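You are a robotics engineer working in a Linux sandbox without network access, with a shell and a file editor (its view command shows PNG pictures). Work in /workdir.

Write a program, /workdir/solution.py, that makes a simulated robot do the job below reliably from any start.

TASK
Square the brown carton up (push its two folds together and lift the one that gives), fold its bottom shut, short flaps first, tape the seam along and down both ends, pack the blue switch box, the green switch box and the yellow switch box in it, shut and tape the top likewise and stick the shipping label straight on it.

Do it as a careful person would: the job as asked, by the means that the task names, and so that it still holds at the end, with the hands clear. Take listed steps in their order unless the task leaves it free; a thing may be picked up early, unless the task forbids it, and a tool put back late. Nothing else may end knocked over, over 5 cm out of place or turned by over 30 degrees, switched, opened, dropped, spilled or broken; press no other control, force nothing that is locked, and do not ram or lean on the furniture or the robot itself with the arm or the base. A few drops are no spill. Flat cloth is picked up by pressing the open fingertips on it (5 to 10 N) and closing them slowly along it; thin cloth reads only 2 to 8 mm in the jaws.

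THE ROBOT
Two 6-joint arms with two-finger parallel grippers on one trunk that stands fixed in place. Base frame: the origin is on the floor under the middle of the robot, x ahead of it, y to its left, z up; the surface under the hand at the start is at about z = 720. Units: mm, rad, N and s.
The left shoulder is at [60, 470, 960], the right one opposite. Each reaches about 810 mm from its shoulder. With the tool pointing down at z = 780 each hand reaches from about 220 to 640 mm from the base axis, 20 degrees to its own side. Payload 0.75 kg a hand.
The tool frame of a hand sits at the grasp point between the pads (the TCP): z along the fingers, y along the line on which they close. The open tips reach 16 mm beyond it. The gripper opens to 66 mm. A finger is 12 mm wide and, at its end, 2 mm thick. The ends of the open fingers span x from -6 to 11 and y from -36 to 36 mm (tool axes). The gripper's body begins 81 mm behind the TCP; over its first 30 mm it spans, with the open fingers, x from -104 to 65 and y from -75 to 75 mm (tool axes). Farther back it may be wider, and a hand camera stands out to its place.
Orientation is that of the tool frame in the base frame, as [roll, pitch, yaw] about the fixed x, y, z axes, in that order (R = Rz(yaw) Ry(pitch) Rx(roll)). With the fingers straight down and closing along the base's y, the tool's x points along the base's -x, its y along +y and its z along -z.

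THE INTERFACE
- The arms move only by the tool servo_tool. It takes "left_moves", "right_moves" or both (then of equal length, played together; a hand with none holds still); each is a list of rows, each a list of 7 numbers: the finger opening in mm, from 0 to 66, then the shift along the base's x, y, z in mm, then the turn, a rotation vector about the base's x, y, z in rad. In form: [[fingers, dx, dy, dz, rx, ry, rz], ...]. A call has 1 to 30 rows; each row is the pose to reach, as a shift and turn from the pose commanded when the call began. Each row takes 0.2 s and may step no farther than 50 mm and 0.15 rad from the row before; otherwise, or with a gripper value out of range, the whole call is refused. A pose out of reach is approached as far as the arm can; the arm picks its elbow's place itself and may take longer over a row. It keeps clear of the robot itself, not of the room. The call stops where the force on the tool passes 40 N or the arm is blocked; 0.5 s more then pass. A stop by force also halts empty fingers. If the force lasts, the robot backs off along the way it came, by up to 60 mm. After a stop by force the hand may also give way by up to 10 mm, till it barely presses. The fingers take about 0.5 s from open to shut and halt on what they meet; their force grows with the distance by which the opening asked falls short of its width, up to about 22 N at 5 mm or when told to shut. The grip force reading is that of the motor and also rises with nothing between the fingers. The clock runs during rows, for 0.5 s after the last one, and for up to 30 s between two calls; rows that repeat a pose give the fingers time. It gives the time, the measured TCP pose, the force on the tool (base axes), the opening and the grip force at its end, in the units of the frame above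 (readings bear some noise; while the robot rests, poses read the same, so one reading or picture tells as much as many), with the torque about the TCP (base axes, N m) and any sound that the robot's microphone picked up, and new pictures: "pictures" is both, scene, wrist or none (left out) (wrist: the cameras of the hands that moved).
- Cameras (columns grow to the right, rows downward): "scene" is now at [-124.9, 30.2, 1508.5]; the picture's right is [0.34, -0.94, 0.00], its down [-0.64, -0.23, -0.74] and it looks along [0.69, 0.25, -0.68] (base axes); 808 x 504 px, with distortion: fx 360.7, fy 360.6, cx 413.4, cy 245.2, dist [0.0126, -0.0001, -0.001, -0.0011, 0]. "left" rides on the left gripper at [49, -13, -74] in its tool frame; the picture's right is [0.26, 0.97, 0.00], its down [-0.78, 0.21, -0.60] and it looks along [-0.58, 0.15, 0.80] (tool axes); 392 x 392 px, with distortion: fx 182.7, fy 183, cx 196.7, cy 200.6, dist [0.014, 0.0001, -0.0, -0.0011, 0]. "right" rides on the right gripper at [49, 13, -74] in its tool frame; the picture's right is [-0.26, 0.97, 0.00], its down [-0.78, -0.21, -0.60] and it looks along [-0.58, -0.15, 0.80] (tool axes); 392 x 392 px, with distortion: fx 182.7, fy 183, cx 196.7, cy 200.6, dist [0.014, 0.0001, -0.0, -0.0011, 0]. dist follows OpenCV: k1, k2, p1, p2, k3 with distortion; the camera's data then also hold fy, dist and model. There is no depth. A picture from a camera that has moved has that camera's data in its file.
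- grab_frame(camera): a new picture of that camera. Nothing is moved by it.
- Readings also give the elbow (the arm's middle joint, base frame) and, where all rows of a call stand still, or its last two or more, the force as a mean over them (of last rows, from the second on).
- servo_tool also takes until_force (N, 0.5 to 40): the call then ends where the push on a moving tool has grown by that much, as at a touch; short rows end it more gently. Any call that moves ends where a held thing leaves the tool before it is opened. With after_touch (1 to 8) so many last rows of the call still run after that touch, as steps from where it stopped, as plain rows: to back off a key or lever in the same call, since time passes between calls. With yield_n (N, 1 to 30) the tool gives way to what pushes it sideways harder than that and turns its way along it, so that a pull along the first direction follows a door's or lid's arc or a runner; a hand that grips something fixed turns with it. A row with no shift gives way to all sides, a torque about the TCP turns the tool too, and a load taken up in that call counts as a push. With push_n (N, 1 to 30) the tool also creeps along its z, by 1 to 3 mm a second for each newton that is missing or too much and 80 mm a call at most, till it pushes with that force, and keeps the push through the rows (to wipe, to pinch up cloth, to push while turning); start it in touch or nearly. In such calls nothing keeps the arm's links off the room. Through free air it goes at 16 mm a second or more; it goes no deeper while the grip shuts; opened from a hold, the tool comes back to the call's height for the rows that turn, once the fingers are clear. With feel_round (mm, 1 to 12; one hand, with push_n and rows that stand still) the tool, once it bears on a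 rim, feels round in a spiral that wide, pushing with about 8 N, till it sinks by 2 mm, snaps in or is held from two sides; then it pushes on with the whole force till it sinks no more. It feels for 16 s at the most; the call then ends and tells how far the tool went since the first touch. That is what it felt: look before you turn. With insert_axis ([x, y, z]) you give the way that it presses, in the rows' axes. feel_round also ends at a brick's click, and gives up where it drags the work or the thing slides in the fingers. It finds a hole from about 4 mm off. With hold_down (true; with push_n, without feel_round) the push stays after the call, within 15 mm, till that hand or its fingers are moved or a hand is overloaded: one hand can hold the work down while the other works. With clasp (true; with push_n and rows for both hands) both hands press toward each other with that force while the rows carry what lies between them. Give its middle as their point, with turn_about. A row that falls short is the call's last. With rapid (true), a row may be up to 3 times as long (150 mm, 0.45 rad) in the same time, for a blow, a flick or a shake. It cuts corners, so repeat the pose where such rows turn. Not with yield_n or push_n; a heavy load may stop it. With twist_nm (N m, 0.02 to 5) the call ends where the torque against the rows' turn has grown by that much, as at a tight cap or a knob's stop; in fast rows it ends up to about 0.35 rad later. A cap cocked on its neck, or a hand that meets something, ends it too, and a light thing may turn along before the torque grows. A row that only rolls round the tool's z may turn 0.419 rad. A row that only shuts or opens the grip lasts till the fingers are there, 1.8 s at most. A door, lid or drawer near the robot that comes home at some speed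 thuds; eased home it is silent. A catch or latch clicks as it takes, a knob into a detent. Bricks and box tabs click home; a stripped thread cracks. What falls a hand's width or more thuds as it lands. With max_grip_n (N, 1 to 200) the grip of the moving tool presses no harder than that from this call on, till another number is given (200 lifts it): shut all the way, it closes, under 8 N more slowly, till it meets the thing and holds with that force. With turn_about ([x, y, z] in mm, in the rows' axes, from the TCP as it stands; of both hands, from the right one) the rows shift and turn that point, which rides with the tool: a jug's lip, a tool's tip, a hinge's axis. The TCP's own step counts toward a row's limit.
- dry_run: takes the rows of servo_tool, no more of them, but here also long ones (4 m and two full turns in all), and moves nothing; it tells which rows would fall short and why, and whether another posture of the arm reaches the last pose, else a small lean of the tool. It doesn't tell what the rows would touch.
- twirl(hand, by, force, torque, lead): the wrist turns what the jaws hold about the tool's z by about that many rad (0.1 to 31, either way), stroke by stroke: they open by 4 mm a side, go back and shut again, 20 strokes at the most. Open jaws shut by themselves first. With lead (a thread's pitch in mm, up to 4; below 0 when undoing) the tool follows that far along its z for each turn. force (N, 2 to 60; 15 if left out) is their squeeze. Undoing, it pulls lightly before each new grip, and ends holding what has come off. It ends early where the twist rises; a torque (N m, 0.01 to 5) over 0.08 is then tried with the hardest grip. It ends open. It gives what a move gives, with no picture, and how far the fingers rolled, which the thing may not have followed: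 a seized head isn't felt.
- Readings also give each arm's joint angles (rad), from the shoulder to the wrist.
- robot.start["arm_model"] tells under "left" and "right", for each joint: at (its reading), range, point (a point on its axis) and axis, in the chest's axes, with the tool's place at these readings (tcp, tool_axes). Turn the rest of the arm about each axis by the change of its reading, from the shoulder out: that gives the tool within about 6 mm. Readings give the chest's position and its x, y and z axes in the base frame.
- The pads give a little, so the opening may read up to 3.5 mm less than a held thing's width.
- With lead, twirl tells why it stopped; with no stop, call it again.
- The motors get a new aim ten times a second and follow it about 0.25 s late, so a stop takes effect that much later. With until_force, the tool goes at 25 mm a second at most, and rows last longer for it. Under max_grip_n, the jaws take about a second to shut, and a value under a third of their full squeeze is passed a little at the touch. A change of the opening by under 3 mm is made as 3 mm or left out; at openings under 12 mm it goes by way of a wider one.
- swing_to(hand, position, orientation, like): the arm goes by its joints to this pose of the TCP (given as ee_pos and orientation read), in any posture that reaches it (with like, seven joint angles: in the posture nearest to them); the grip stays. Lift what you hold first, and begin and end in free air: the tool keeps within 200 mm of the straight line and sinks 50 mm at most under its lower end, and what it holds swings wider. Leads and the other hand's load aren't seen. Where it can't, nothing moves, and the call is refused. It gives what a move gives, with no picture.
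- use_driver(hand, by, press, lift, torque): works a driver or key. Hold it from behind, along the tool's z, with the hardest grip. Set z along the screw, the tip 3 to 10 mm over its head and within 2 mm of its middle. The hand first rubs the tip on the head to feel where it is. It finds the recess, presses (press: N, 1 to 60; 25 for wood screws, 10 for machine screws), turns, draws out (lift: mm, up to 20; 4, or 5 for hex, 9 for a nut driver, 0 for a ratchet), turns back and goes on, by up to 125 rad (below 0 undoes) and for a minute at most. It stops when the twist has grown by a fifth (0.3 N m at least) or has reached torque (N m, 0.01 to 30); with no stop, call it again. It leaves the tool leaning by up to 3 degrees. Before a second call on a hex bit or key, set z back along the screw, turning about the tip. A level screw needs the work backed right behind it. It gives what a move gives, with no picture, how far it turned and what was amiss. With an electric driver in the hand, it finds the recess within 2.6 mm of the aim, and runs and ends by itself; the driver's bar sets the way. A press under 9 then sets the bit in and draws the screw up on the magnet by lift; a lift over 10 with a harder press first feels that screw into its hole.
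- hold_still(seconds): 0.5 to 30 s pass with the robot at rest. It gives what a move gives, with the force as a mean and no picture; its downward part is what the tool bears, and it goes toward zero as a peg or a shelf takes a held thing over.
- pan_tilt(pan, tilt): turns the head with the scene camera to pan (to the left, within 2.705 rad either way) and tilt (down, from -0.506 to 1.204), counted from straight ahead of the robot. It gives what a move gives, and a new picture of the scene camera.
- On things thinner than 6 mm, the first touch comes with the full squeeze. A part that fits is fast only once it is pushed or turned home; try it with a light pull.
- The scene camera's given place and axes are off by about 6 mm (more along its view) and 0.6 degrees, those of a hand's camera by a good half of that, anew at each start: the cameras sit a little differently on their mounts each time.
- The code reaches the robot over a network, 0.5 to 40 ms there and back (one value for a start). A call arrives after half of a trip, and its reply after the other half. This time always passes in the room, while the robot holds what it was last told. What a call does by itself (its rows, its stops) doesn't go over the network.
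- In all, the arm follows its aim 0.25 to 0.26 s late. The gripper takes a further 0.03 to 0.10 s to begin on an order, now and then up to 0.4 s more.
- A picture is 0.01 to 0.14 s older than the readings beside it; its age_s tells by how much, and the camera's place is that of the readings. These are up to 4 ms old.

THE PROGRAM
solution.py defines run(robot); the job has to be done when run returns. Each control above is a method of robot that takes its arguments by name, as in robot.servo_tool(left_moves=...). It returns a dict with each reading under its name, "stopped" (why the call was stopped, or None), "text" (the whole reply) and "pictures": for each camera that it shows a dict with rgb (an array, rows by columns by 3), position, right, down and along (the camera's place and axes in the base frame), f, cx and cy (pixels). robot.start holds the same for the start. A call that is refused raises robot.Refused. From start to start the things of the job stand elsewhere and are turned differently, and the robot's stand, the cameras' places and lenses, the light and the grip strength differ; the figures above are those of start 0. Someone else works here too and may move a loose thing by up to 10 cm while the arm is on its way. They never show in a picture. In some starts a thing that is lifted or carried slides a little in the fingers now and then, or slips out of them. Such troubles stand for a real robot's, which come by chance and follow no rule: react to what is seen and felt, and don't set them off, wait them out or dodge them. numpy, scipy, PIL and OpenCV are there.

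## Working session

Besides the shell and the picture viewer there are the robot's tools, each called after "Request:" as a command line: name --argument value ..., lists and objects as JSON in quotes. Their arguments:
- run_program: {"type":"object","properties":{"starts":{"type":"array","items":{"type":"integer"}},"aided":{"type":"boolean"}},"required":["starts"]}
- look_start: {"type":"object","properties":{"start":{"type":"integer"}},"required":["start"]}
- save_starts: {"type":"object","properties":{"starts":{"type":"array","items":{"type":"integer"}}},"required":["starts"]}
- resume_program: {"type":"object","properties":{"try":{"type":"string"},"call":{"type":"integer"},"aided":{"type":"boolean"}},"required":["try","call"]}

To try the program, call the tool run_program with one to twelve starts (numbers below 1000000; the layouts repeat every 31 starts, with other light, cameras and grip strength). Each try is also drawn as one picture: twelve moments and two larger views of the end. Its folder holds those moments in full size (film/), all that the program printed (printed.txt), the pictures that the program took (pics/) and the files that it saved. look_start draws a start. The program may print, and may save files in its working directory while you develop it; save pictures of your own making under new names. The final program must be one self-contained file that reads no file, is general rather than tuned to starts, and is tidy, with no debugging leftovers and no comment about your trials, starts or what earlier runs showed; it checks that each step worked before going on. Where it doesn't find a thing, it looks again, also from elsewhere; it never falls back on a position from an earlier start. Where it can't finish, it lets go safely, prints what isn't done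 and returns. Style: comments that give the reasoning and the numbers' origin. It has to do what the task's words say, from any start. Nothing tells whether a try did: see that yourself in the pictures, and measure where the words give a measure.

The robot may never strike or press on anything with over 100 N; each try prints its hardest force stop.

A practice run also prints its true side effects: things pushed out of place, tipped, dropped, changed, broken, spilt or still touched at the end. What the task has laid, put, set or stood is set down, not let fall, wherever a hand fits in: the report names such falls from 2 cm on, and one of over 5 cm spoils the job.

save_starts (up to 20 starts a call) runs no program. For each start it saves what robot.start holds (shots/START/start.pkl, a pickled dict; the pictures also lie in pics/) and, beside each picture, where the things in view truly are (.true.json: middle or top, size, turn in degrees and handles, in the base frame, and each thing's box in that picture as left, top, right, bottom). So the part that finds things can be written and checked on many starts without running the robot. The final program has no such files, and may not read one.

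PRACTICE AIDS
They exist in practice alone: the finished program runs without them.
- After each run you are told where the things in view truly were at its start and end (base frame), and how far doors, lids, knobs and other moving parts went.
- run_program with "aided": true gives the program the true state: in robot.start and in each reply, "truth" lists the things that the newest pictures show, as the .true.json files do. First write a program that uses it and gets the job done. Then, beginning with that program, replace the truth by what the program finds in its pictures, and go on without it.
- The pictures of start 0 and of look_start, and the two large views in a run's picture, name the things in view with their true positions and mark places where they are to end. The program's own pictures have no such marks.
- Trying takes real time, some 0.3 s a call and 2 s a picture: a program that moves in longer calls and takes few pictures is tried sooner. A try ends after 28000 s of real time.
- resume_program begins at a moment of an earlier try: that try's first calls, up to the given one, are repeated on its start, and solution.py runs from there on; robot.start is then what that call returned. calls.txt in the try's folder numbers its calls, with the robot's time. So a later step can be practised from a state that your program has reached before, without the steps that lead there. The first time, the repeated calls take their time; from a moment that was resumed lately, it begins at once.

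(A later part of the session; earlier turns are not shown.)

Request:
run_program --starts '[125,126,128,130,131,132,133,160,155,154,166,158]' --aided true

```text
start 125: the program ran to its end; ended at 1015 s after 563 calls; force stops 0; side effects: none; picture: runs/106_start125/film.png
truly, at the start (base frame, mm): brown carton middle [375.0, -74.0, 722.0], turned -87.0 degrees; blue switch box middle [446.0, 123.0, 743.0], turned 10.0 degrees; brown carton inside top [331.0, -77.0, 803.0], turned -87.0 degrees; green switch box middle [434.0, 207.0, 743.0], turned 2.0 degrees; yellow switch box middle [428.0, 296.0, 743.0], turned 9.0 degrees; shipping label middle [609.0, 221.0, 795.0], turned -105.0 degrees; brown carton left wall middle [373.0, -44.0, 728.0], turned to 2.0 degrees (shut 90.0, open 0.0); brown carton left bottom flap middle [286.0, -49.0, 728.0], turned to 0.0 degrees (shut 90.0, open 0.0); brown carton front bottom flap middle [284.0, -80.0, 722.0], turned to 0.0 degrees (shut 90.0, open 0.0); brown carton back wall middle [385.0, -234.0, 731.0], turned to 178.0 degrees (shut 90.0, open 0.0); brown carton left top flap middle [461.0, -39.0, 728.0], turned to 0.0 degrees (shut 90.0, open 0.0); brown carton back bottom flap middle [293.0, -239.0, 731.0], turned to 0.0 degrees (shut 90.0, open 0.0); brown carton front top flap middle [466.0, -69.0, 722.0], turned to 0.0 degrees (shut 90.0, open 0.0); label feeder middle [634.0, 214.0, 757.0], turned -105.0 degrees; brown carton back top flap middle [476.0, -229.0, 731.0], turned to 0.0 degrees (shut 90.0, open 0.0)
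truly, at the end (base frame, mm): brown carton middle [476.0, -150.0, 772.0], turned -66.0 degrees; shipping label middle [364.0, -199.0, 825.0], turned -156.0 degrees; red tape gun middle [451.0, -429.0, 749.0], turned 14.0 degrees; brown carton right top flap middle [430.0, -246.0, 819.0], turned to 90.0 degrees (shut 90.0, open 0.0); brown carton right wall middle [445.0, -283.0, 772.0], turned to 91.2 degrees (shut 90.0, open 0.0); brown carton back top flap middle [362.0, -196.0, 823.0], turned to 90.3 degrees (shut 90.0, open 0.0)
truly, parts that move: brown carton left wall turns from 90 (shut) to 0 (open) degrees: 2 at the start, 2 to 135 on the way, 91.2 at the end; brown carton left bottom flap turns from 90 (shut) to 0 (open) degrees: 0 at the start, 0 to 104.5 on the way, 89.7 at the end; brown carton front bottom flap turns from 90 (shut) to 0 (open) degrees: 0 at the start, -0.9 to 90.3 on the way, 90 at the end; brown carton back wall turns from 90 (shut) to 0 (open) degrees: 178 at the start, 45 to 178 on the way, 88.8 at the end; brown carton left top flap turns from 90 (shut) to 0 (open) degrees: 0 at the start, 0 to 104.5 on the way, 90 at the end; brown carton back bottom flap turns from 90 (shut) to 0 (open) degrees: 0 at the start, -20.8 to 90.3 on the way, 90 at the end; brown carton front top flap turns from 90 (shut) to 0 (open) degrees: 0 at the start, -14.3 to 90.3 on the way, 90.2 at the end; brown carton back top flap turns from 90 (shut) to 0 (open) degrees: 0 at the start, -0.9 to 90.3 on the way, 90.3 at the end

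start 126: the program ran to its end; ended at 961 s after 529 calls; force stops 0; side effects: none; picture: runs/106_start126/film.png
truly, at the start (base frame, mm): brown carton middle [380.0, -178.0, 722.0], turned -97.0 degrees; blue switch box middle [403.0, 21.0, 743.0], turned 11.0 degrees; brown carton inside top [336.0, -172.0, 803.0], turned -97.0 degrees; green switch box middle [429.0, 101.0, 743.0], turned -1.0 degrees; yellow switch box middle [419.0, 177.0, 743.0], turned 177.0 degrees; shipping label middle [581.0, 94.0, 795.0], turned -121.0 degrees; brown carton left wall middle [384.0, -148.0, 728.0], turned to 2.0 degrees (shut 90.0, open 0.0); brown carton left bottom flap middle [297.0, -137.0, 728.0], turned to 0.0 degrees (shut 90.0, open 0.0); brown carton left top flap middle [470.0, -159.0, 728.0], turned to 0.0 degrees (shut 90.0, open 0.0); brown carton front bottom flap middle [289.0, -167.0, 722.0], turned to 0.0 degrees (shut 90.0, open 0.0); brown carton front top flap middle [471.0, -189.0, 722.0], turned to 0.0 degrees (shut 90.0, open 0.0); brown carton back wall middle [360.0, -337.0, 731.0], turned to 178.0 degrees (shut 90.0, open 0.0); brown carton back bottom flap middle [269.0, -325.0, 731.0], turned to 0.0 degrees (shut 90.0, open 0.0); brown carton back top flap middle [451.0, -348.0, 731.0], turned to 0.0 degrees (shut 90.0, open 0.0); label feeder middle [603.0, 81.0, 757.0], turned -121.0 degrees
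truly, at the end (base frame, mm): brown carton middle [487.0, -150.0, 772.0], turned -66.0 degrees; shipping label middle [380.0, -200.0, 825.0], turned -156.0 degrees; red tape gun middle [524.0, -558.0, 749.0], turned 7.0 degrees; brown carton right wall middle [456.0, -284.0, 772.0], turned to 91.4 degrees (shut 90.0, open 0.0); brown carton back top flap middle [373.0, -196.0, 823.0], turned to 90.3 degrees (shut 90.0, open 0.0)
truly, parts that move: brown carton left wall turns from 90 (shut) to 0 (open) degrees: 2 at the start, 2 to 135 on the way, 91.4 at the end; brown carton left bottom flap turns from 90 (shut) to 0 (open) degrees: 0 at the start, 0 to 104.9 on the way, 89.7 at the end; brown carton left top flap turns from 90 (shut) to 0 (open) degrees: 0 at the start, 0 to 105.7 on the way, 90 at the end; brown carton front bottom flap turns from 90 (shut) to 0 (open) degrees: 0 at the start, -1.2 to 90.3 on the way, 90 at the end; brown carton front top flap turns from 90 (shut) to 0 (open) degrees: 0 at the start, -20.1 to 90.3 on the way, 90.2 at the end; brown carton back wall turns from 90 (shut) to 0 (open) degrees: 178 at the start, 45 to 178 on the way, 88.6 at the end; brown carton back bottom flap turns from 90 (shut) to 0 (open) degrees: 0 at the start, -23.9 to 90.3 on the way, 90 at the end; brown carton back top flap turns from 90 (shut) to 0 (open) degrees: 0 at the start, -0.8 to 90.3 on the way, 90.3 at the end

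start 128: the program ran to its end; ended at 1033 s after 561 calls; force stops 0; side effects: none; picture: runs/106_start128/film.png
truly, at the start (base frame, mm): brown carton middle [450.0, -116.0, 722.0], turned -71.0 degrees; blue switch box middle [444.0, 58.0, 743.0], turned 1.0 degrees; brown carton inside top [408.0, -131.0, 803.0], turned -71.0 degrees; green switch box middle [434.0, 129.0, 743.0], turned -2.0 degrees; yellow switch box middle [482.0, 228.0, 743.0], turned 32.0 degrees; shipping label middle [626.0, 158.0, 795.0], turned -69.0 degrees; brown carton left bottom flap middle [358.0, -116.0, 728.0], turned to 0.0 degrees (shut 90.0, open 0.0); brown carton front bottom flap middle [364.0, -146.0, 722.0], turned to 0.0 degrees (shut 90.0, open 0.0); brown carton left wall middle [440.0, -88.0, 728.0], turned to 2.0 degrees (shut 90.0, open 0.0); brown carton left top flap middle [523.0, -59.0, 728.0], turned to 0.0 degrees (shut 90.0, open 0.0); brown carton front top flap middle [536.0, -86.0, 722.0], turned to 0.0 degrees (shut 90.0, open 0.0); brown carton back bottom flap middle [417.0, -297.0, 731.0], turned to 0.0 degrees (shut 90.0, open 0.0); label feeder middle [650.0, 167.0, 757.0], turned -69.0 degrees; brown carton back wall middle [503.0, -267.0, 731.0], turned to 178.0 degrees (shut 90.0, open 0.0); brown carton back top flap middle [589.0, -237.0, 731.0], turned to 0.0 degrees (shut 90.0, open 0.0)
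truly, at the end (base frame, mm): shipping label middle [456.0, -189.0, 825.0], turned -153.0 degrees; brown carton right top flap middle [446.0, -270.0, 819.0], turned to 90.0 degrees (shut 90.0, open 0.0); red tape gun middle [515.0, -470.0, 749.0], turned -8.0 degrees; brown carton right wall middle [462.0, -308.0, 772.0], turned to 90.9 degrees (shut 90.0, open 0.0); brown carton back top flap middle [377.0, -222.0, 823.0], turned to 90.1 degrees (shut 90.0, open 0.0); brown carton back wall middle [340.0, -238.0, 772.0], turned to 89.1 degrees (shut 90.0, open 0.0)
truly, parts that move: brown carton left bottom flap turns from 90 (shut) to 0 (open) degrees: 0 at the start, 0 to 104.8 on the way, 89.7 at the end; brown carton front bottom flap turns from 90 (shut) to 0 (open) degrees: 0 at the start, -0.8 to 90.3 on the way, 90 at the end; brown carton left wall turns from 90 (shut) to 0 (open) degrees: 2 at the start, 2 to 135 on the way, 90.9 at the end; brown carton left top flap turns from 90 (shut) to 0 (open) degrees: 0 at the start, 0 to 103.4 on the way, 90 at the end; brown carton front top flap turns from 90 (shut) to 0 (open) degrees: 0 at the start, -20.8 to 90.3 on the way, 90.3 at the end; brown carton back bottom flap turns from 90 (shut) to 0 (open) degrees: 0 at the start, -23.7 to 90.3 on the way, 90 at the end; brown carton back wall turns from 90 (shut) to 0 (open) degrees: 178 at the start, 45 to 178 on the way, 89.1 at the end; brown carton back top flap turns from 90 (shut) to 0 (open) degrees: 0 at the start, -1 to 90.3 on the way, 90.1 at the end

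start 130: the program ran to its end; ended at 1113 s after 590 calls; force stops 0; side effects: none; picture: runs/106_start130/film.png
truly, at the start (base frame, mm): brown carton middle [335.0, -232.0, 722.0], turned -74.0 degrees; blue switch box middle [402.0, -39.0, 743.0], turned 19.0 degrees; brown carton inside top [292.0, -244.0, 803.0], turned -74.0 degrees; green switch box middle [370.0, 60.0, 743.0], turned -14.0 degrees; yellow switch box middle [413.0, 147.0, 743.0], turned 6.0 degrees; shipping label middle [549.0, 68.0, 795.0], turned -74.0 degrees; brown carton back top flap middle [467.0, -360.0, 731.0], turned to 0.0 degrees (shut 90.0, open 0.0); label feeder middle [574.0, 76.0, 757.0], turned -74.0 degrees; brown carton back wall middle [379.0, -385.0, 731.0], turned to 178.0 degrees (shut 90.0, open 0.0); brown carton front top flap middle [423.0, -206.0, 722.0], turned to 0.0 degrees (shut 90.0, open 0.0); brown carton back bottom flap middle [292.0, -411.0, 731.0], turned to 0.0 degrees (shut 90.0, open 0.0); brown carton left top flap middle [411.0, -179.0, 728.0], turned to 0.0 degrees (shut 90.0, open 0.0); brown carton left wall middle [327.0, -203.0, 728.0], turned to 2.0 degrees (shut 90.0, open 0.0); brown carton front bottom flap middle [247.0, -257.0, 722.0], turned to 0.0 degrees (shut 90.0, open 0.0); brown carton left bottom flap middle [243.0, -227.0, 728.0], turned to 0.0 degrees (shut 90.0, open 0.0); red tape gun middle [459.0, -630.0, 749.0], turned 9.0 degrees
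truly, at the end (base frame, mm): brown carton middle [489.0, -180.0, 772.0], turned -67.0 degrees; shipping label middle [449.0, -196.0, 825.0], turned -155.0 degrees; red tape gun middle [464.0, -630.0, 749.0], turned 16.0 degrees; brown carton right top flap middle [442.0, -275.0, 819.0], turned to 90.0 degrees (shut 90.0, open 0.0); brown carton right wall middle [456.0, -313.0, 772.0], turned to 91.3 degrees (shut 90.0, open 0.0); brown carton back top flap middle [374.0, -224.0, 823.0], turned to 90.1 degrees (shut 90.0, open 0.0); brown carton back wall middle [337.0, -239.0, 772.0], turned to 88.7 degrees (shut 90.0, open 0.0)
truly, parts that move: brown carton back top flap turns from 90 (shut) to 0 (open) degrees: 0 at the start, -0.8 to 90.3 on the way, 90.1 at the end; brown carton back wall turns from 90 (shut) to 0 (open) degrees: 178 at the start, 45 to 178 on the way, 88.7 at the end; brown carton front top flap turns from 90 (shut) to 0 (open) degrees: 0 at the start, -14.1 to 90.3 on the way, 90.2 at the end; brown carton back bottom flap turns from 90 (shut) to 0 (open) degrees: 0 at the start, -21.8 to 90.3 on the way, 90 at the end; brown carton left top flap turns from 90 (shut) to 0 (open) degrees: 0 at the start, 0 to 99.3 on the way, 90 at the end; brown carton left wall turns from 90 (shut) to 0 (open) degrees: 2 at the start, 2 to 135 on the way, 91.3 at the end; brown carton front bottom flap turns from 90 (shut) to 0 (open) degrees: 0 at the start, -0.2 to 90.3 on the way, 90 at the end; brown carton left bottom flap turns from 90 (shut) to 0 (open) degrees: 0 at the start, 0 to 103.6 on the way, 89.7 at the end

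start 131: the program ran to its end; ended at 1019 s after 536 calls; force stops 0; side effects: none; picture: runs/106_start131/film.png
truly, at the start (base frame, mm): blue switch box middle [406.0, -22.0, 743.0], turned -1.0 degrees; brown carton inside top [420.0, -208.0, 803.0], turned -108.0 degrees; green switch box middle [320.0, 59.0, 743.0], turned -10.0 degrees; yellow switch box middle [376.0, 149.0, 743.0], turned -6.0 degrees; shipping label middle [563.0, 16.0, 795.0], turned -78.0 degrees; brown carton left bottom flap middle [389.0, -166.0, 728.0], turned to 0.0 degrees (shut 90.0, open 0.0); brown carton front bottom flap middle [376.0, -194.0, 722.0], turned to 0.0 degrees (shut 90.0, open 0.0); brown carton left wall middle [472.0, -194.0, 728.0], turned to 2.0 degrees (shut 90.0, open 0.0); brown carton back bottom flap middle [325.0, -345.0, 731.0], turned to 0.0 degrees (shut 90.0, open 0.0); brown carton back wall middle [412.0, -374.0, 731.0], turned to 178.0 degrees (shut 90.0, open 0.0); brown carton left top flap middle [555.0, -222.0, 728.0], turned to 0.0 degrees (shut 90.0, open 0.0); brown carton front top flap middle [549.0, -251.0, 722.0], turned to 0.0 degrees (shut 90.0, open 0.0); brown carton back top flap middle [499.0, -403.0, 731.0], turned to 0.0 degrees (shut 90.0, open 0.0); label feeder middle [589.0, 21.0, 757.0], turned -78.0 degrees
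truly, at the end (base frame, mm): shipping label middle [433.0, -155.0, 825.0], turned -153.0 degrees; red tape gun middle [545.0, -582.0, 749.0], turned -1.0 degrees; brown carton right top flap middle [425.0, -243.0, 819.0], turned to 90.0 degrees (shut 90.0, open 0.0); brown carton right wall middle [440.0, -281.0, 772.0], turned to 91.2 degrees (shut 90.0, open 0.0); brown carton back top flap middle [356.0, -194.0, 823.0], turned to 90.1 degrees (shut 90.0, open 0.0)
truly, parts that move: brown carton left bottom flap turns from 90 (shut) to 0 (open) degrees: 0 at the start, 0 to 103.5 on the way, 89.7 at the end; brown carton front bottom flap turns from 90 (shut) to 0 (open) degrees: 0 at the start, -0.8 to 90.3 on the way, 90 at the end; brown carton left wall turns from 90 (shut) to 0 (open) degrees: 2 at the start, 2 to 135 on the way, 91.2 at the end; brown carton back bottom flap turns from 90 (shut) to 0 (open) degrees: 0 at the start, -21.1 to 90.3 on the way, 90 at the end; brown carton back wall turns from 90 (shut) to 0 (open) degrees: 178 at the start, 45 to 178 on the way, 88.8 at the end; brown carton left top flap turns from 90 (shut) to 0 (open) degrees: 0 at the start, 0 to 101.7 on the way, 90 at the end; brown carton front top flap turns from 90 (shut) to 0 (open) degrees: 0 at the start, -13.3 to 90.3 on the way, 90.3 at the end; brown carton back top flap turns from 90 (shut) to 0 (open) degrees: 0 at the start, -0.9 to 90.3 on the way, 90.1 at the end

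start 132: the program ran to its end; ended at 1107 s after 593 calls; force stops 0; side effects: none; picture: runs/106_start132/film.png
truly, at the start (base frame, mm): brown carton middle [378.0, -150.0, 722.0], turned -90.0 degrees; blue switch box middle [373.0, 15.0, 743.0], turned 2.0 degrees; brown carton inside top [333.0, -150.0, 803.0], turned -90.0 degrees; green switch box middle [379.0, 101.0, 743.0], turned -1.0 degrees; yellow switch box middle [380.0, 194.0, 743.0], turned -8.0 degrees; shipping label middle [533.0, 100.0, 795.0], turned -90.0 degrees; brown carton left bottom flap middle [291.0, -120.0, 728.0], turned to 0.0 degrees (shut 90.0, open 0.0); brown carton left wall middle [378.0, -120.0, 728.0], turned to 2.0 degrees (shut 90.0, open 0.0); brown carton front bottom flap middle [287.0, -150.0, 722.0], turned to 0.0 degrees (shut 90.0, open 0.0); brown carton left top flap middle [465.0, -120.0, 728.0], turned to 0.0 degrees (shut 90.0, open 0.0); brown carton front top flap middle [469.0, -150.0, 722.0], turned to 0.0 degrees (shut 90.0, open 0.0); label feeder middle [559.0, 100.0, 757.0], turned -90.0 degrees; brown carton back bottom flap middle [287.0, -310.0, 731.0], turned to 0.0 degrees (shut 90.0, open 0.0); brown carton back wall middle [378.0, -310.0, 731.0], turned to 178.0 degrees (shut 90.0, open 0.0); brown carton back top flap middle [469.0, -310.0, 731.0], turned to 0.0 degrees (shut 90.0, open 0.0)
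truly, at the end (base frame, mm): brown carton middle [480.0, -146.0, 772.0], turned -66.0 degrees; shipping label middle [369.0, -196.0, 825.0], turned -156.0 degrees; red tape gun middle [414.0, -538.0, 749.0], turned 9.0 degrees; brown carton right top flap middle [435.0, -242.0, 819.0], turned to 90.0 degrees (shut 90.0, open 0.0); brown carton right wall middle [450.0, -279.0, 772.0], turned to 91.4 degrees (shut 90.0, open 0.0); brown carton back top flap middle [366.0, -192.0, 823.0], turned to 90.3 degrees (shut 90.0, open 0.0)
truly, parts that move: brown carton left bottom flap turns from 90 (shut) to 0 (open) degrees: 0 at the start, 0 to 103.5 on the way, 89.7 at the end; brown carton left wall turns from 90 (shut) to 0 (open) degrees: 2 at the start, 2 to 135 on the way, 91.4 at the end; brown carton front bottom flap turns from 90 (shut) to 0 (open) degrees: 0 at the start, -1.1 to 90.3 on the way, 90 at the end; brown carton left top flap turns from 90 (shut) to 0 (open) degrees: 0 at the start, 0 to 103.5 on the way, 90 at the end; brown carton front top flap turns from 90 (shut) to 0 (open) degrees: 0 at the start, -23.1 to 90.3 on the way, 90.2 at the end; brown carton back bottom flap turns from 90 (shut) to 0 (open) degrees: 0 at the start, -23.3 to 90.3 on the way, 90 at the end; brown carton back wall turns from 90 (shut) to 0 (open) degrees: 178 at the start, 45 to 178 on the way, 88.6 at the end; brown carton back top flap turns from 90 (shut) to 0 (open) degrees: 0 at the start, -1.4 to 90.3 on the way, 90.3 at the end

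start 133: the program ran to its end; ended at 996 s after 543 calls; force stops 0; side effects: none; picture: runs/106_start133/film.png
truly, at the start (base frame, mm): brown carton middle [378.0, -150.0, 722.0], turned -90.0 degrees; blue switch box middle [373.0, 15.0, 743.0], turned 2.0 degrees; brown carton inside top [333.0, -150.0, 803.0], turned -90.0 degrees; green switch box middle [379.0, 101.0, 743.0], turned -1.0 degrees; yellow switch box middle [373.0, 187.0, 743.0], turned 1.0 degrees; shipping label middle [533.0, 100.0, 795.0], turned -90.0 degrees; brown carton left bottom flap middle [291.0, -120.0, 728.0], turned to 0.0 degrees (shut 90.0, open 0.0); brown carton left wall middle [378.0, -120.0, 728.0], turned to 2.0 degrees (shut 90.0, open 0.0); brown carton front bottom flap middle [287.0, -150.0, 722.0], turned to 0.0 degrees (shut 90.0, open 0.0); brown carton left top flap middle [465.0, -120.0, 728.0], turned to 0.0 degrees (shut 90.0, open 0.0); label feeder middle [559.0, 100.0, 757.0], turned -90.0 degrees; brown carton front top flap middle [469.0, -150.0, 722.0], turned to 0.0 degrees (shut 90.0, open 0.0); brown carton back bottom flap middle [287.0, -310.0, 731.0], turned to 0.0 degrees (shut 90.0, open 0.0); brown carton back wall middle [378.0, -310.0, 731.0], turned to 178.0 degrees (shut 90.0, open 0.0); brown carton back top flap middle [469.0, -310.0, 731.0], turned to 0.0 degrees (shut 90.0, open 0.0)
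truly, at the end (base frame, mm): brown carton middle [487.0, -172.0, 772.0], turned -68.0 degrees; shipping label middle [372.0, -219.0, 825.0], turned -159.0 degrees; red tape gun middle [417.0, -538.0, 749.0], turned 9.0 degrees; brown carton right top flap middle [438.0, -267.0, 819.0], turned to 90.0 degrees (shut 90.0, open 0.0); brown carton right wall middle [453.0, -305.0, 772.0], turned to 91.3 degrees (shut 90.0, open 0.0); brown carton back top flap middle [372.0, -215.0, 823.0], turned to 90.3 degrees (shut 90.0, open 0.0)
truly, parts that move: brown carton left bottom flap turns from 90 (shut) to 0 (open) degrees: 0 at the start, 0 to 103.5 on the way, 89.7 at the end; brown carton left wall turns from 90 (shut) to 0 (open) degrees: 2 at the start, 2 to 135 on the way, 91.3 at the end; brown carton front bottom flap turns from 90 (shut) to 0 (open) degrees: 0 at the start, -1.8 to 90.3 on the way, 90 at the end; brown carton left top flap turns from 90 (shut) to 0 (open) degrees: 0 at the start, 0 to 103.1 on the way, 90 at the end; brown carton front top flap turns from 90 (shut) to 0 (open) degrees: 0 at the start, -20.7 to 90.3 on the way, 90.2 at the end; brown carton back bottom flap turns from 90 (shut) to 0 (open) degrees: 0 at the start, -23.6 to 90.3 on the way, 90 at the end; brown carton back wall turns from 90 (shut) to 0 (open) degrees: 178 at the start, 45 to 178 on the way, 88.7 at the end; brown carton back top flap turns from 90 (shut) to 0 (open) degrees: 0 at the start, -1.7 to 90.3 on the way, 90.3 at the end

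start 160: the program ran to its end; ended at 930 s after 515 calls; force stops 0; side effects: none; picture: runs/106_start160/film.png
truly, at the start (base frame, mm): brown carton middle [304.0, -234.0, 722.0], turned -70.0 degrees; blue switch box middle [323.0, -37.0, 743.0], turned -6.0 degrees; brown carton inside top [262.0, -249.0, 804.0], turned -70.0 degrees; green switch box middle [352.0, 57.0, 743.0], turned -9.0 degrees; yellow switch box middle [353.0, 150.0, 743.0], turned -1.0 degrees; shipping label middle [502.0, 14.0, 795.0], turned -119.0 degrees; label feeder middle [525.0, 1.0, 757.0], turned -119.0 degrees; brown carton back top flap middle [444.0, -353.0, 731.0], turned to 0.0 degrees (shut 90.0, open 0.0); brown carton back wall middle [358.0, -384.0, 731.0], turned to 178.0 degrees (shut 90.0, open 0.0); brown carton left top flap middle [376.0, -176.0, 728.0], turned to 0.0 degrees (shut 90.0, open 0.0); brown carton front top flap middle [390.0, -203.0, 722.0], turned to 0.0 degrees (shut 90.0, open 0.0); brown carton left wall middle [294.0, -205.0, 728.0], turned to 2.0 degrees (shut 90.0, open 0.0); brown carton back bottom flap middle [272.0, -415.0, 731.0], turned to 0.0 degrees (shut 90.0, open 0.0); red tape gun middle [476.0, -518.0, 749.0], turned 13.0 degrees; brown carton front bottom flap middle [218.0, -265.0, 722.0], turned to 0.0 degrees (shut 90.0, open 0.0); brown carton left bottom flap middle [212.0, -235.0, 728.0], turned to 0.0 degrees (shut 90.0, open 0.0)
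truly, at the end (base frame, mm): brown carton middle [480.0, -147.0, 772.0], turned -65.0 degrees; shipping label middle [366.0, -200.0, 825.0], turned -156.0 degrees; red tape gun middle [482.0, -518.0, 749.0], turned 17.0 degrees; brown carton right wall middle [451.0, -281.0, 772.0], turned to 91.4 degrees (shut 90.0, open 0.0)
truly, parts that move: brown carton back top flap turns from 90 (shut) to 0 (open) degrees: 0 at the start, -0.5 to 90.3 on the way, 90.3 at the end; brown carton back wall turns from 90 (shut) to 0 (open) degrees: 178 at the start, 45 to 178 on the way, 88.6 at the end; brown carton left top flap turns from 90 (shut) to 0 (open) degrees: 0 at the start, 0 to 90 on the way, 90 at the end; brown carton front top flap turns from 90 (shut) to 0 (open) degrees: 0 at the start, -13.4 to 90.3 on the way, 90.2 at the end; brown carton left wall turns from 90 (shut) to 0 (open) degrees: 2 at the start, 2 to 135 on the way, 91.4 at the end; brown carton back bottom flap turns from 90 (shut) to 0 (open) degrees: 0 at the start, -22.9 to 90.3 on the way, 90 at the end; brown carton front bottom flap turns from 90 (shut) to 0 (open) degrees: 0 at the start, -0.3 to 90.3 on the way, 90 at the end; brown carton left bottom flap turns from 90 (shut) to 0 (open) degrees: 0 at the start, 0 to 100.1 on the way, 89.7 at the end

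start 155: the program ran to its end; ended at 1085 s after 599 calls; force stops 0; side effects: none; picture: runs/106_start155/film.png
truly, at the start (base frame, mm): brown carton middle [428.0, -100.0, 722.0], turned -90.0 degrees; blue switch box middle [423.0, 65.0, 743.0], turned 2.0 degrees; brown carton inside top [383.0, -100.0, 803.0], turned -90.0 degrees; green switch box middle [389.0, 148.0, 743.0], turned -177.0 degrees; yellow switch box middle [426.0, 221.0, 743.0], turned -176.0 degrees; shipping label middle [583.0, 150.0, 795.0], turned -90.0 degrees; brown carton left bottom flap middle [341.0, -70.0, 728.0], turned to 0.0 degrees (shut 90.0, open 0.0); brown carton front bottom flap middle [337.0, -100.0, 722.0], turned to 0.0 degrees (shut 90.0, open 0.0); brown carton left wall middle [428.0, -70.0, 728.0], turned to 2.0 degrees (shut 90.0, open 0.0); brown carton back bottom flap middle [337.0, -260.0, 731.0], turned to 0.0 degrees (shut 90.0, open 0.0); brown carton left top flap middle [515.0, -70.0, 728.0], turned to 0.0 degrees (shut 90.0, open 0.0); brown carton front top flap middle [519.0, -100.0, 722.0], turned to 0.0 degrees (shut 90.0, open 0.0); brown carton back wall middle [428.0, -260.0, 731.0], turned to 178.0 degrees (shut 90.0, open 0.0); brown carton back top flap middle [519.0, -260.0, 731.0], turned to 0.0 degrees (shut 90.0, open 0.0); label feeder middle [609.0, 150.0, 757.0], turned -90.0 degrees
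truly, at the end (base frame, mm): brown carton middle [509.0, -159.0, 772.0], turned -62.0 degrees; blue switch box middle [410.0, -130.0, 750.0], turned 41.0 degrees; green switch box middle [457.0, -190.0, 748.0], turned 27.0 degrees; yellow switch box middle [426.0, 221.0, 743.0], turned -176.0 degrees; shipping label middle [583.0, 150.0, 795.0], turned -90.0 degrees; red tape gun middle [467.0, -506.0, 749.0], turned 4.0 degrees; brown carton right top flap middle [488.0, -295.0, 860.0], turned to -1.2 degrees (shut 90.0, open 0.0); brown carton back top flap middle [362.0, -231.0, 864.0], turned to 0.5 degrees (shut 90.0, open 0.0); brown carton right wall middle [487.0, -294.0, 772.0], turned to 91.4 degrees (shut 90.0, open 0.0)
truly, parts that move: brown carton left bottom flap turns from 90 (shut) to 0 (open) degrees: 0 at the start, 0 to 100.9 on the way, 89.7 at the end; brown carton front bottom flap turns from 90 (shut) to 0 (open) degrees: 0 at the start, -1.7 to 90.3 on the way, 90 at the end; brown carton left wall turns from 90 (shut) to 0 (open) degrees: 2 at the start, 2 to 135 on the way, 91.4 at the end; brown carton back bottom flap turns from 90 (shut) to 0 (open) degrees: 0 at the start, -23.8 to 90.3 on the way, 90 at the end; brown carton left top flap turns from 90 (shut) to 0 (open) degrees: 0 at the start, 0 to 0 on the way, 0 at the end; brown carton front top flap turns from 90 (shut) to 0 (open) degrees: 0 at the start, -23.2 to 1.6 on the way, -5.9 at the end; brown carton back wall turns from 90 (shut) to 0 (open) degrees: 178 at the start, 45 to 178 on the way, 88.6 at the end; brown carton back top flap turns from 90 (shut) to 0 (open) degrees: 0 at the start, 0 to 5 on the way, 0.5 at the end
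Stopped, because it did not work.  Not done: packing the boxes, folding the top shut, taping the top, sticking the label on.

start 154: the program ran to its end; ended at 1017 s after 551 calls; force stops 0; side effects: none; picture: runs/106_start154/film.png
truly, at the start (base frame, mm): brown carton middle [404.0, -63.0, 722.0], turned -112.0 degrees; blue switch box middle [381.0, 121.0, 743.0], turned -1.0 degrees; brown carton inside top [362.0, -47.0, 803.0], turned -112.0 degrees; green switch box middle [350.0, 199.0, 743.0], turned 179.0 degrees; yellow switch box middle [372.0, 292.0, 743.0], turned 9.0 degrees; shipping label middle [604.0, 99.0, 795.0], turned -77.0 degrees; brown carton left bottom flap middle [334.0, -3.0, 728.0], turned to 0.0 degrees (shut 90.0, open 0.0); brown carton front bottom flap middle [319.0, -29.0, 722.0], turned to 0.0 degrees (shut 90.0, open 0.0); brown carton left wall middle [415.0, -35.0, 728.0], turned to 2.0 degrees (shut 90.0, open 0.0); brown carton back bottom flap middle [259.0, -178.0, 731.0], turned to 0.0 degrees (shut 90.0, open 0.0); brown carton left top flap middle [496.0, -68.0, 728.0], turned to 0.0 degrees (shut 90.0, open 0.0); brown carton back wall middle [344.0, -212.0, 731.0], turned to 178.0 degrees (shut 90.0, open 0.0); brown carton front top flap middle [489.0, -98.0, 722.0], turned to 0.0 degrees (shut 90.0, open 0.0); brown carton back top flap middle [429.0, -246.0, 731.0], turned to 0.0 degrees (shut 90.0, open 0.0); label feeder middle [629.0, 105.0, 757.0], turned -77.0 degrees
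truly, at the end (base frame, mm): brown carton middle [501.0, -169.0, 772.0], turned -70.0 degrees; shipping label middle [463.0, -183.0, 825.0], turned -161.0 degrees; red tape gun middle [470.0, -493.0, 749.0], turned 3.0 degrees; brown carton right top flap middle [448.0, -262.0, 819.0], turned to 90.0 degrees (shut 90.0, open 0.0); brown carton right wall middle [461.0, -300.0, 772.0], turned to 91.3 degrees (shut 90.0, open 0.0); brown carton back top flap middle [384.0, -207.0, 823.0], turned to 90.1 degrees (shut 90.0, open 0.0)
truly, parts that move: brown carton left bottom flap turns from 90 (shut) to 0 (open) degrees: 0 at the start, 0 to 105.2 on the way, 89.7 at the end; brown carton front bottom flap turns from 90 (shut) to 0 (open) degrees: 0 at the start, -2.1 to 90.3 on the way, 90 at the end; brown carton left wall turns from 90 (shut) to 0 (open) degrees: 2 at the start, 2 to 135 on the way, 91.3 at the end; brown carton back bottom flap turns from 90 (shut) to 0 (open) degrees: 0 at the start, -22.7 to 90.3 on the way, 90 at the end; brown carton left top flap turns from 90 (shut) to 0 (open) degrees: 0 at the start, 0 to 104.7 on the way, 90 at the end; brown carton back wall turns from 90 (shut) to 0 (open) degrees: 178 at the start, 45 to 178 on the way, 88.7 at the end; brown carton front top flap turns from 90 (shut) to 0 (open) degrees: 0 at the start, -15.4 to 90.3 on the way, 90.2 at the end; brown carton back top flap turns from 90 (shut) to 0 (open) degrees: 0 at the start, -2.6 to 90.3 on the way, 90.1 at the end

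start 166: the program ran to its end; ended at 1183 s after 618 calls; force stops 0; side effects: none; picture: runs/106_start166/film.png
truly, at the start (base frame, mm): brown carton middle [483.0, -174.0, 722.0], turned -119.0 degrees; blue switch box middle [439.0, 13.0, 743.0], turned 10.0 degrees; brown carton inside top [444.0, -153.0, 803.0], turned -119.0 degrees; green switch box middle [345.0, 145.0, 743.0], turned -8.0 degrees; yellow switch box middle [458.0, 154.0, 743.0], turned -88.0 degrees; shipping label middle [582.0, 130.0, 795.0], turned -108.0 degrees; brown carton left bottom flap middle [421.0, -105.0, 728.0], turned to 0.0 degrees (shut 90.0, open 0.0); brown carton front bottom flap middle [403.0, -130.0, 722.0], turned to 0.0 degrees (shut 90.0, open 0.0); label feeder middle [607.0, 122.0, 757.0], turned -108.0 degrees; brown carton back bottom flap middle [326.0, -270.0, 731.0], turned to 0.0 degrees (shut 90.0, open 0.0); brown carton left wall middle [498.0, -148.0, 728.0], turned to 2.0 degrees (shut 90.0, open 0.0); brown carton back wall middle [406.0, -314.0, 731.0], turned to 178.0 degrees (shut 90.0, open 0.0); brown carton left top flap middle [574.0, -190.0, 728.0], turned to 0.0 degrees (shut 90.0, open 0.0); brown carton front top flap middle [563.0, -219.0, 722.0], turned to 0.0 degrees (shut 90.0, open 0.0); brown carton back top flap middle [485.0, -358.0, 731.0], turned to 0.1 degrees (shut 90.0, open 0.0)
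truly, at the end (base frame, mm): brown carton middle [477.0, -157.0, 772.0], turned -66.0 degrees; shipping label middle [364.0, -208.0, 825.0], turned -155.0 degrees; brown carton right top flap middle [430.0, -253.0, 819.0], turned to 90.0 degrees (shut 90.0, open 0.0); brown carton right wall middle [446.0, -291.0, 772.0], turned to 91.2 degrees (shut 90.0, open 0.0); brown carton back top flap middle [363.0, -204.0, 823.0], turned to 90.3 degrees (shut 90.0, open 0.0)
truly, parts that move: brown carton left bottom flap turns from 90 (shut) to 0 (open) degrees: 0 at the start, 0 to 102.2 on the way, 89.7 at the end; brown carton front bottom flap turns from 90 (shut) to 0 (open) degrees: 0 at the start, -0.4 to 90.3 on the way, 90 at the end; brown carton back bottom flap turns from 90 (shut) to 0 (open) degrees: 0 at the start, -24 to 90.3 on the way, 90 at the end; brown carton left wall turns from 90 (shut) to 0 (open) degrees: 2 at the start, 2 to 135 on the way, 91.2 at the end; brown carton back wall turns from 90 (shut) to 0 (open) degrees: 178 at the start, 45 to 178 on the way, 88.8 at the end; brown carton left top flap turns from 90 (shut) to 0 (open) degrees: 0 at the start, 0 to 101.5 on the way, 90 at the end; brown carton front top flap turns from 90 (shut) to 0 (open) degrees: 0 at the start, -23.1 to 90.3 on the way, 90.2 at the end; brown carton back top flap turns from 90 (shut) to 0 (open) degrees: 0.1 at the start, -1 to 90.3 on the way, 90.3 at the end

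start 158: the program ran to its end; ended at 1304 s after 692 calls; force stops 2, the hardest at 45 N; side effects: ship gun is still touched; picture: runs/106_start158/film.png
truly, at the start (base frame, mm): brown carton middle [378.0, -200.0, 722.0], turned -90.0 degrees; blue switch box middle [373.0, -35.0, 743.0], turned 2.0 degrees; brown carton inside top [333.0, -200.0, 803.0], turned -90.0 degrees; green switch box middle [379.0, 51.0, 743.0], turned -1.0 degrees; yellow switch box middle [345.0, 143.0, 743.0], turned 27.0 degrees; shipping label middle [533.0, 50.0, 795.0], turned -90.0 degrees; brown carton left wall middle [378.0, -170.0, 728.0], turned to 2.0 degrees (shut 90.0, open 0.0); brown carton left bottom flap middle [291.0, -170.0, 728.0], turned to 0.0 degrees (shut 90.0, open 0.0); brown carton front bottom flap middle [287.0, -200.0, 722.0], turned to 0.0 degrees (shut 90.0, open 0.0); brown carton left top flap middle [466.0, -170.0, 728.0], turned to 0.0 degrees (shut 90.0, open 0.0); brown carton front top flap middle [469.0, -200.0, 722.0], turned to 0.0 degrees (shut 90.0, open 0.0); brown carton back wall middle [378.0, -360.0, 731.0], turned to 178.0 degrees (shut 90.0, open 0.0); brown carton back bottom flap middle [287.0, -360.0, 731.0], turned to 0.0 degrees (shut 90.0, open 0.0); brown carton back top flap middle [469.0, -360.0, 731.0], turned to 0.0 degrees (shut 90.0, open 0.0); label feeder middle [559.0, 50.0, 757.0], turned -90.0 degrees
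truly, at the end (base frame, mm): brown carton middle [335.0, -239.0, 851.0], turned -67.0 degrees; blue switch box middle [592.0, -361.0, 743.0], turned 71.0 degrees; green switch box middle [379.0, 51.0, 743.0], turned -1.0 degrees; yellow switch box middle [345.0, 143.0, 743.0], turned 27.0 degrees; shipping label middle [533.0, 50.0, 795.0], turned -90.0 degrees; red tape gun middle [240.0, -532.0, 764.0], turned 91.0 degrees; brown carton right bottom flap middle [438.0, -273.0, 900.0], turned to 87.3 degrees (shut 90.0, open 0.0); brown carton right wall middle [454.0, -310.0, 851.0], turned to 90.0 degrees (shut 90.0, open 0.0); brown carton front bottom flap middle [365.0, -226.0, 927.0], turned to 52.3 degrees (shut 90.0, open 0.0); brown carton right top flap middle [454.0, -310.0, 764.0], turned to -0.0 degrees (shut 90.0, open 0.0); brown carton back bottom flap middle [456.0, -188.0, 927.0], turned to 52.3 degrees (shut 90.0, open 0.0)
truly, parts that move: brown carton left wall turns from 90 (shut) to 0 (open) degrees: 2 at the start, 2 to 135 on the way, 90 at the end; brown carton left bottom flap turns from 90 (shut) to 0 (open) degrees: 0 at the start, 0 to 103.5 on the way, 87.3 at the end; brown carton front bottom flap turns from 90 (shut) to 0 (open) degrees: 0 at the start, -1.7 to 90.3 on the way, 52.3 at the end; brown carton left top flap turns from 90 (shut) to 0 (open) degrees: 0 at the start, 0 to 0 on the way, 0 at the end; brown carton front top flap turns from 90 (shut) to 0 (open) degrees: 0 at the start, -0.4 to 2.9 on the way, 0.4 at the end; brown carton back wall turns from 90 (shut) to 0 (open) degrees: 178 at the start, 45 to 178 on the way, 90 at the end; brown carton back bottom flap turns from 90 (shut) to 0 (open) degrees: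 0 at the start, -24.3 to 90.3 on the way, 52.3 at the end; brown carton back top flap turns from 90 (shut) to 0 (open) degrees: 0 at the start, -0.2 to 4.3 on the way, 0.6 at the end
Stopped, because a hand was stopped (out of reach).  Not done: taping the bottom, turning the carton over, packing the boxes, folding the top shut, taping the top, sticking the label on.
```

```bash
cd /workdir; awk '/STEP 6/{f=1} f' runs/106_start155/log.txt | grep -v "T#\|gun?\|tight\|take_box\|box " | cut -c1-135 | head -75
```

```text
== STEP 6 packing the boxes call 268
     found upright [ 414.7 -200.6  -69.9] corner 90 flaps [ 0.  6. -3.  2.] share 0.86
   shift blue [431.3  67.3   1.5] ('left', array([340. ,  20. ,  60.3]))
#278 e_box.back_off L 429 63 851 e -1 -4 4 a1 F 1 -1 -4 w52 |  
#280 x.set_box_down L 341 19 759 e 1 -1 -3 a0 F 0 -1 -1 w52 |  
#281 x.set_box_down L 341 19 745 e 1 -1 -2 a0 F 1 -1 4 w52 |  
#282 ox_down.let_go L 340 20 744 e 0 -0 -3 a0 F 2 -0 2 w66 |  
#283 _down.back_off L 339 19 838 e -1 -0 1 a1 F -0 -0 -2 w66 |  
     found upright [ 414.7 -200.5  -69.9] corner 90 flaps [ 0.  8. -3.  2.] share 0.86
#295 e_box.back_off R 356 51 850 e -1 0 3 a0 F 0 1 -5 w52 |  
#299 ck_next.put_in R 443 -161 766 e -2 -0 -1 a0 F 0 0 -1 w52 |  
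#300 ck_next.put_in R 442 -163 752 e -3 -2 -3 a1 F -2 -2 0 w52 |  
#301 put_in.let_go R 444 -163 752 e -1 -2 -2 a0 F -1 -1 2 w62 |  
#302 ck_next.put_in R 444 -161 956 e -1 -0 2 a0 F 0 -0 -2 w62 |  
     found upright [ 414.6 -200.1  -69.9] corner 90 flaps [ 0.  9. -3.  2.] share 0.86
#307 k_inside.begin R 411 -200 934 e -2 1 1 a0 F -2 -2 0 w66 |  
   inside blue [-20.  10.  26.]
#310 ake_room.begin R 449 -212 933 e -1 0 2 a0 F 3 4 -0 w0 |  
#312 next.make_room R 449 -214 795 e -1 -1 2 a0 F 0 -1 1 w0 |  
#313 next.make_room R 448 -214 762 e -2 -2 1 a0 F 0 -0 2 w0 |  
#314 next.make_room R 439 -176 763 e 3 -3 1 a1 F -1 -2 2 w66 |  
#315 next.make_room R 438 -180 933 e -1 1 2 a0 F -0 1 -2 w66 |  
     found upright [ 405.9 -164.8  -68.2] corner 90 flaps [ 0. 10. -3.  0.] share 0.83
#320 e_carton.begin L 346 -21 812 e -3 1 -6 a1 F -2 2 1 w0 |  
#323 e_carton.begin R 465 -310 817 e 1 -2 -1 a0 F -2 -0 1 w0 |  
#325 move_carton.go L 360 -45 787 e 1 1 -0 a0 F -2 2 1 w0 | R 453 -283 789 e -0 1 1 a0 F 1 -1 1 w0 |  
#326 move_carton.go L 364 -59 790 e -0 -0 2 a0 F -3 7 5 w0 | R 448 -271 787 e -0 -1 -1 a0 F 3 -3 -3 w0 |  
#327 move_carton.go L 364 -61 790 e 0 -1 2 a0 F -6 13 5 w0 | R 449 -272 787 e 1 -2 -1 a1 F 5 -8 -3 w0 |  
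#328 move_carton.go L 368 -71 789 e -2 -1 1 a0 F -5 11 3 w0 | R 453 -283 788 e 1 -1 0 a0 F 0 -6 -0 w0 |  
#329 move_carton.go L 382 -93 791 e 0 0 3 a0 F -5 12 4 w0 | R 458 -307 787 e -0 -1 -1 a0 F 1 -7 3 w0 |  
#330 move_carton.go L 382 -93 790 e 0 -0 2 a0 F -6 12 4 w0 | R 459 -307 787 e 0 -1 -0 a0 F 1 -7 3 w0 |  
#331 move_carton.go L 382 -94 790 e 1 -1 2 a0 F -4 6 5 w0 | R 459 -308 788 e 1 -1 -0 a0 F 0 -2 2 w0 |  
#332 move_carton.go L 365 -51 827 e -1 0 -1 a0 F 2 -3 -3 w0 | R 474 -348 827 e -0 1 -1 a0 F 0 0 -3 w0 |  
     found upright [ 420.4 -198.7  -69.5] corner 90 flaps [ 0. 10. -3.  0.] share 0.82
#338 k_inside.begin R 416 -195 934 e -3 4 1 a0 F -4 -3 -1 w66 |  
   inside blue [-45.  11.  28.]
   shift green [396.8 150.2   3.1] ('left', array([340. ,  20. , 240.3]))
#347 e_box.back_off L 358 148 849 e -2 0 2 a1 F -0 0 -4 w52 |  
#350 x.set_box_down L 360 53 761 e 2 1 -1 a0 F 0 0 0 w52 |  
#351 x.set_box_down L 357 52 745 e -1 1 -2 a1 F -0 0 -1 w52 |  
#352 ox_down.let_go L 357 51 745 e -1 -0 -2 a0 F 0 0 1 w66 |  
#353 _down.back_off L 358 51 837 e 0 -0 -0 a0 F 0 0 -3 w66 |  
     found upright [ 420.3 -198.7  -69.4] corner 90 flaps [ 0. 11. -3.  0.] share 0.82
   inside blue [-45.  11.  28.]
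#368 e_box.back_off R 349 47 850 e -3 2 3 a0 F 2 -1 -4 w52 |  
#372 ck_next.put_in R 466 -209 766 e -3 0 -1 a0 F 1 0 -0 w52 |  
#373 ck_next.put_in R 467 -209 754 e -2 0 -0 a0 F -3 -1 3 w52 |  
#374 put_in.let_go R 468 -209 754 e -1 -0 -1 a0 F -1 -0 2 w62 |  
#375 ck_next.put_in R 469 -208 953 e -0 2 -1 a0 F 1 1 -2 w62 |  
     found upright [ 420.3 -198.7  -69.4] corner 90 flaps [ 0. 11. -3.  0.] share 0.82
#380 k_inside.begin R 416 -198 933 e -3 1 0 a0 F -2 -2 -1 w66 |  
   inside blue [-44.   9.  30.]
   inside green [21. 13. 26.]
#383 ake_room.begin R 455 -211 932 e -1 0 1 a0 F 1 2 0 w0 |  
#385 next.make_room R 454 -212 792 e -1 -1 -2 a0 F 0 0 2 w0 |  
#386 next.make_room R 459 -210 775 e 3 1 13 a1 F -10 -6 25 w0 |  
#387 next.make_room R 451 -175 775 e 10 -4 13 a2 F -8 -10 22 w66 |  
#388 next.make_room R 445 -179 934 e 1 1 3 a0 F 1 1 -2 w66 |  
     found upright [ 420.4 -198.5  -69.4] corner 90 flaps [ 0. 12. -3.  0.] share 0.82
   inside blue [-66.   8.  40.]
   inside green [19. 18. 26.]
#395 ake_room.begin R 455 -210 931 e -1 0 -1 a0 F 3 2 -1 w0 |  
#397 next.make_room R 455 -210 792 e -1 1 -1 a0 F -0 1 1 w0 |  
#398 next.make_room R 459 -209 775 e 3 2 14 a1 F -12 -8 27 w0 |  
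#399 next.make_room R 453 -177 776 e 11 -6 14 a2 F -7 -9 22 w66 |  
#400 next.make_room R 444 -179 934 e -1 1 2 a0 F 1 0 -2 w66 |  
     found upright [ 422.3 -199.7  -69.3] corner 90 flaps [ 0. 13. -3. -0.] share 0.81
   inside blue [-67.   3.  40.]
   inside green [18. 20. 26.]
#407 ake_room.begin R 457 -213 933 e -1 -1 2 a0 F 4 3 -0 w0 |  
#409 next.make_room R 460 -211 792 e 2 0 -1 a1 F -0 0 2 w0 |  
#410 next.make_room R 462 -210 775 e 4 2 14 a1 F -9 -7 25 w0 |  
#411 next.make_room R 454 -176 775 e 10 -3 13 a2 F -8 -9 22 w66 |  
#412 next.make_room R 445 -182 933 e -1 -1 1 a0 F 1 1 -2 w66 |  
     found upright [ 422.5 -199.7  -69.3] corner 90 flaps [ 0. 13. -3.  0.] share 0.81
```

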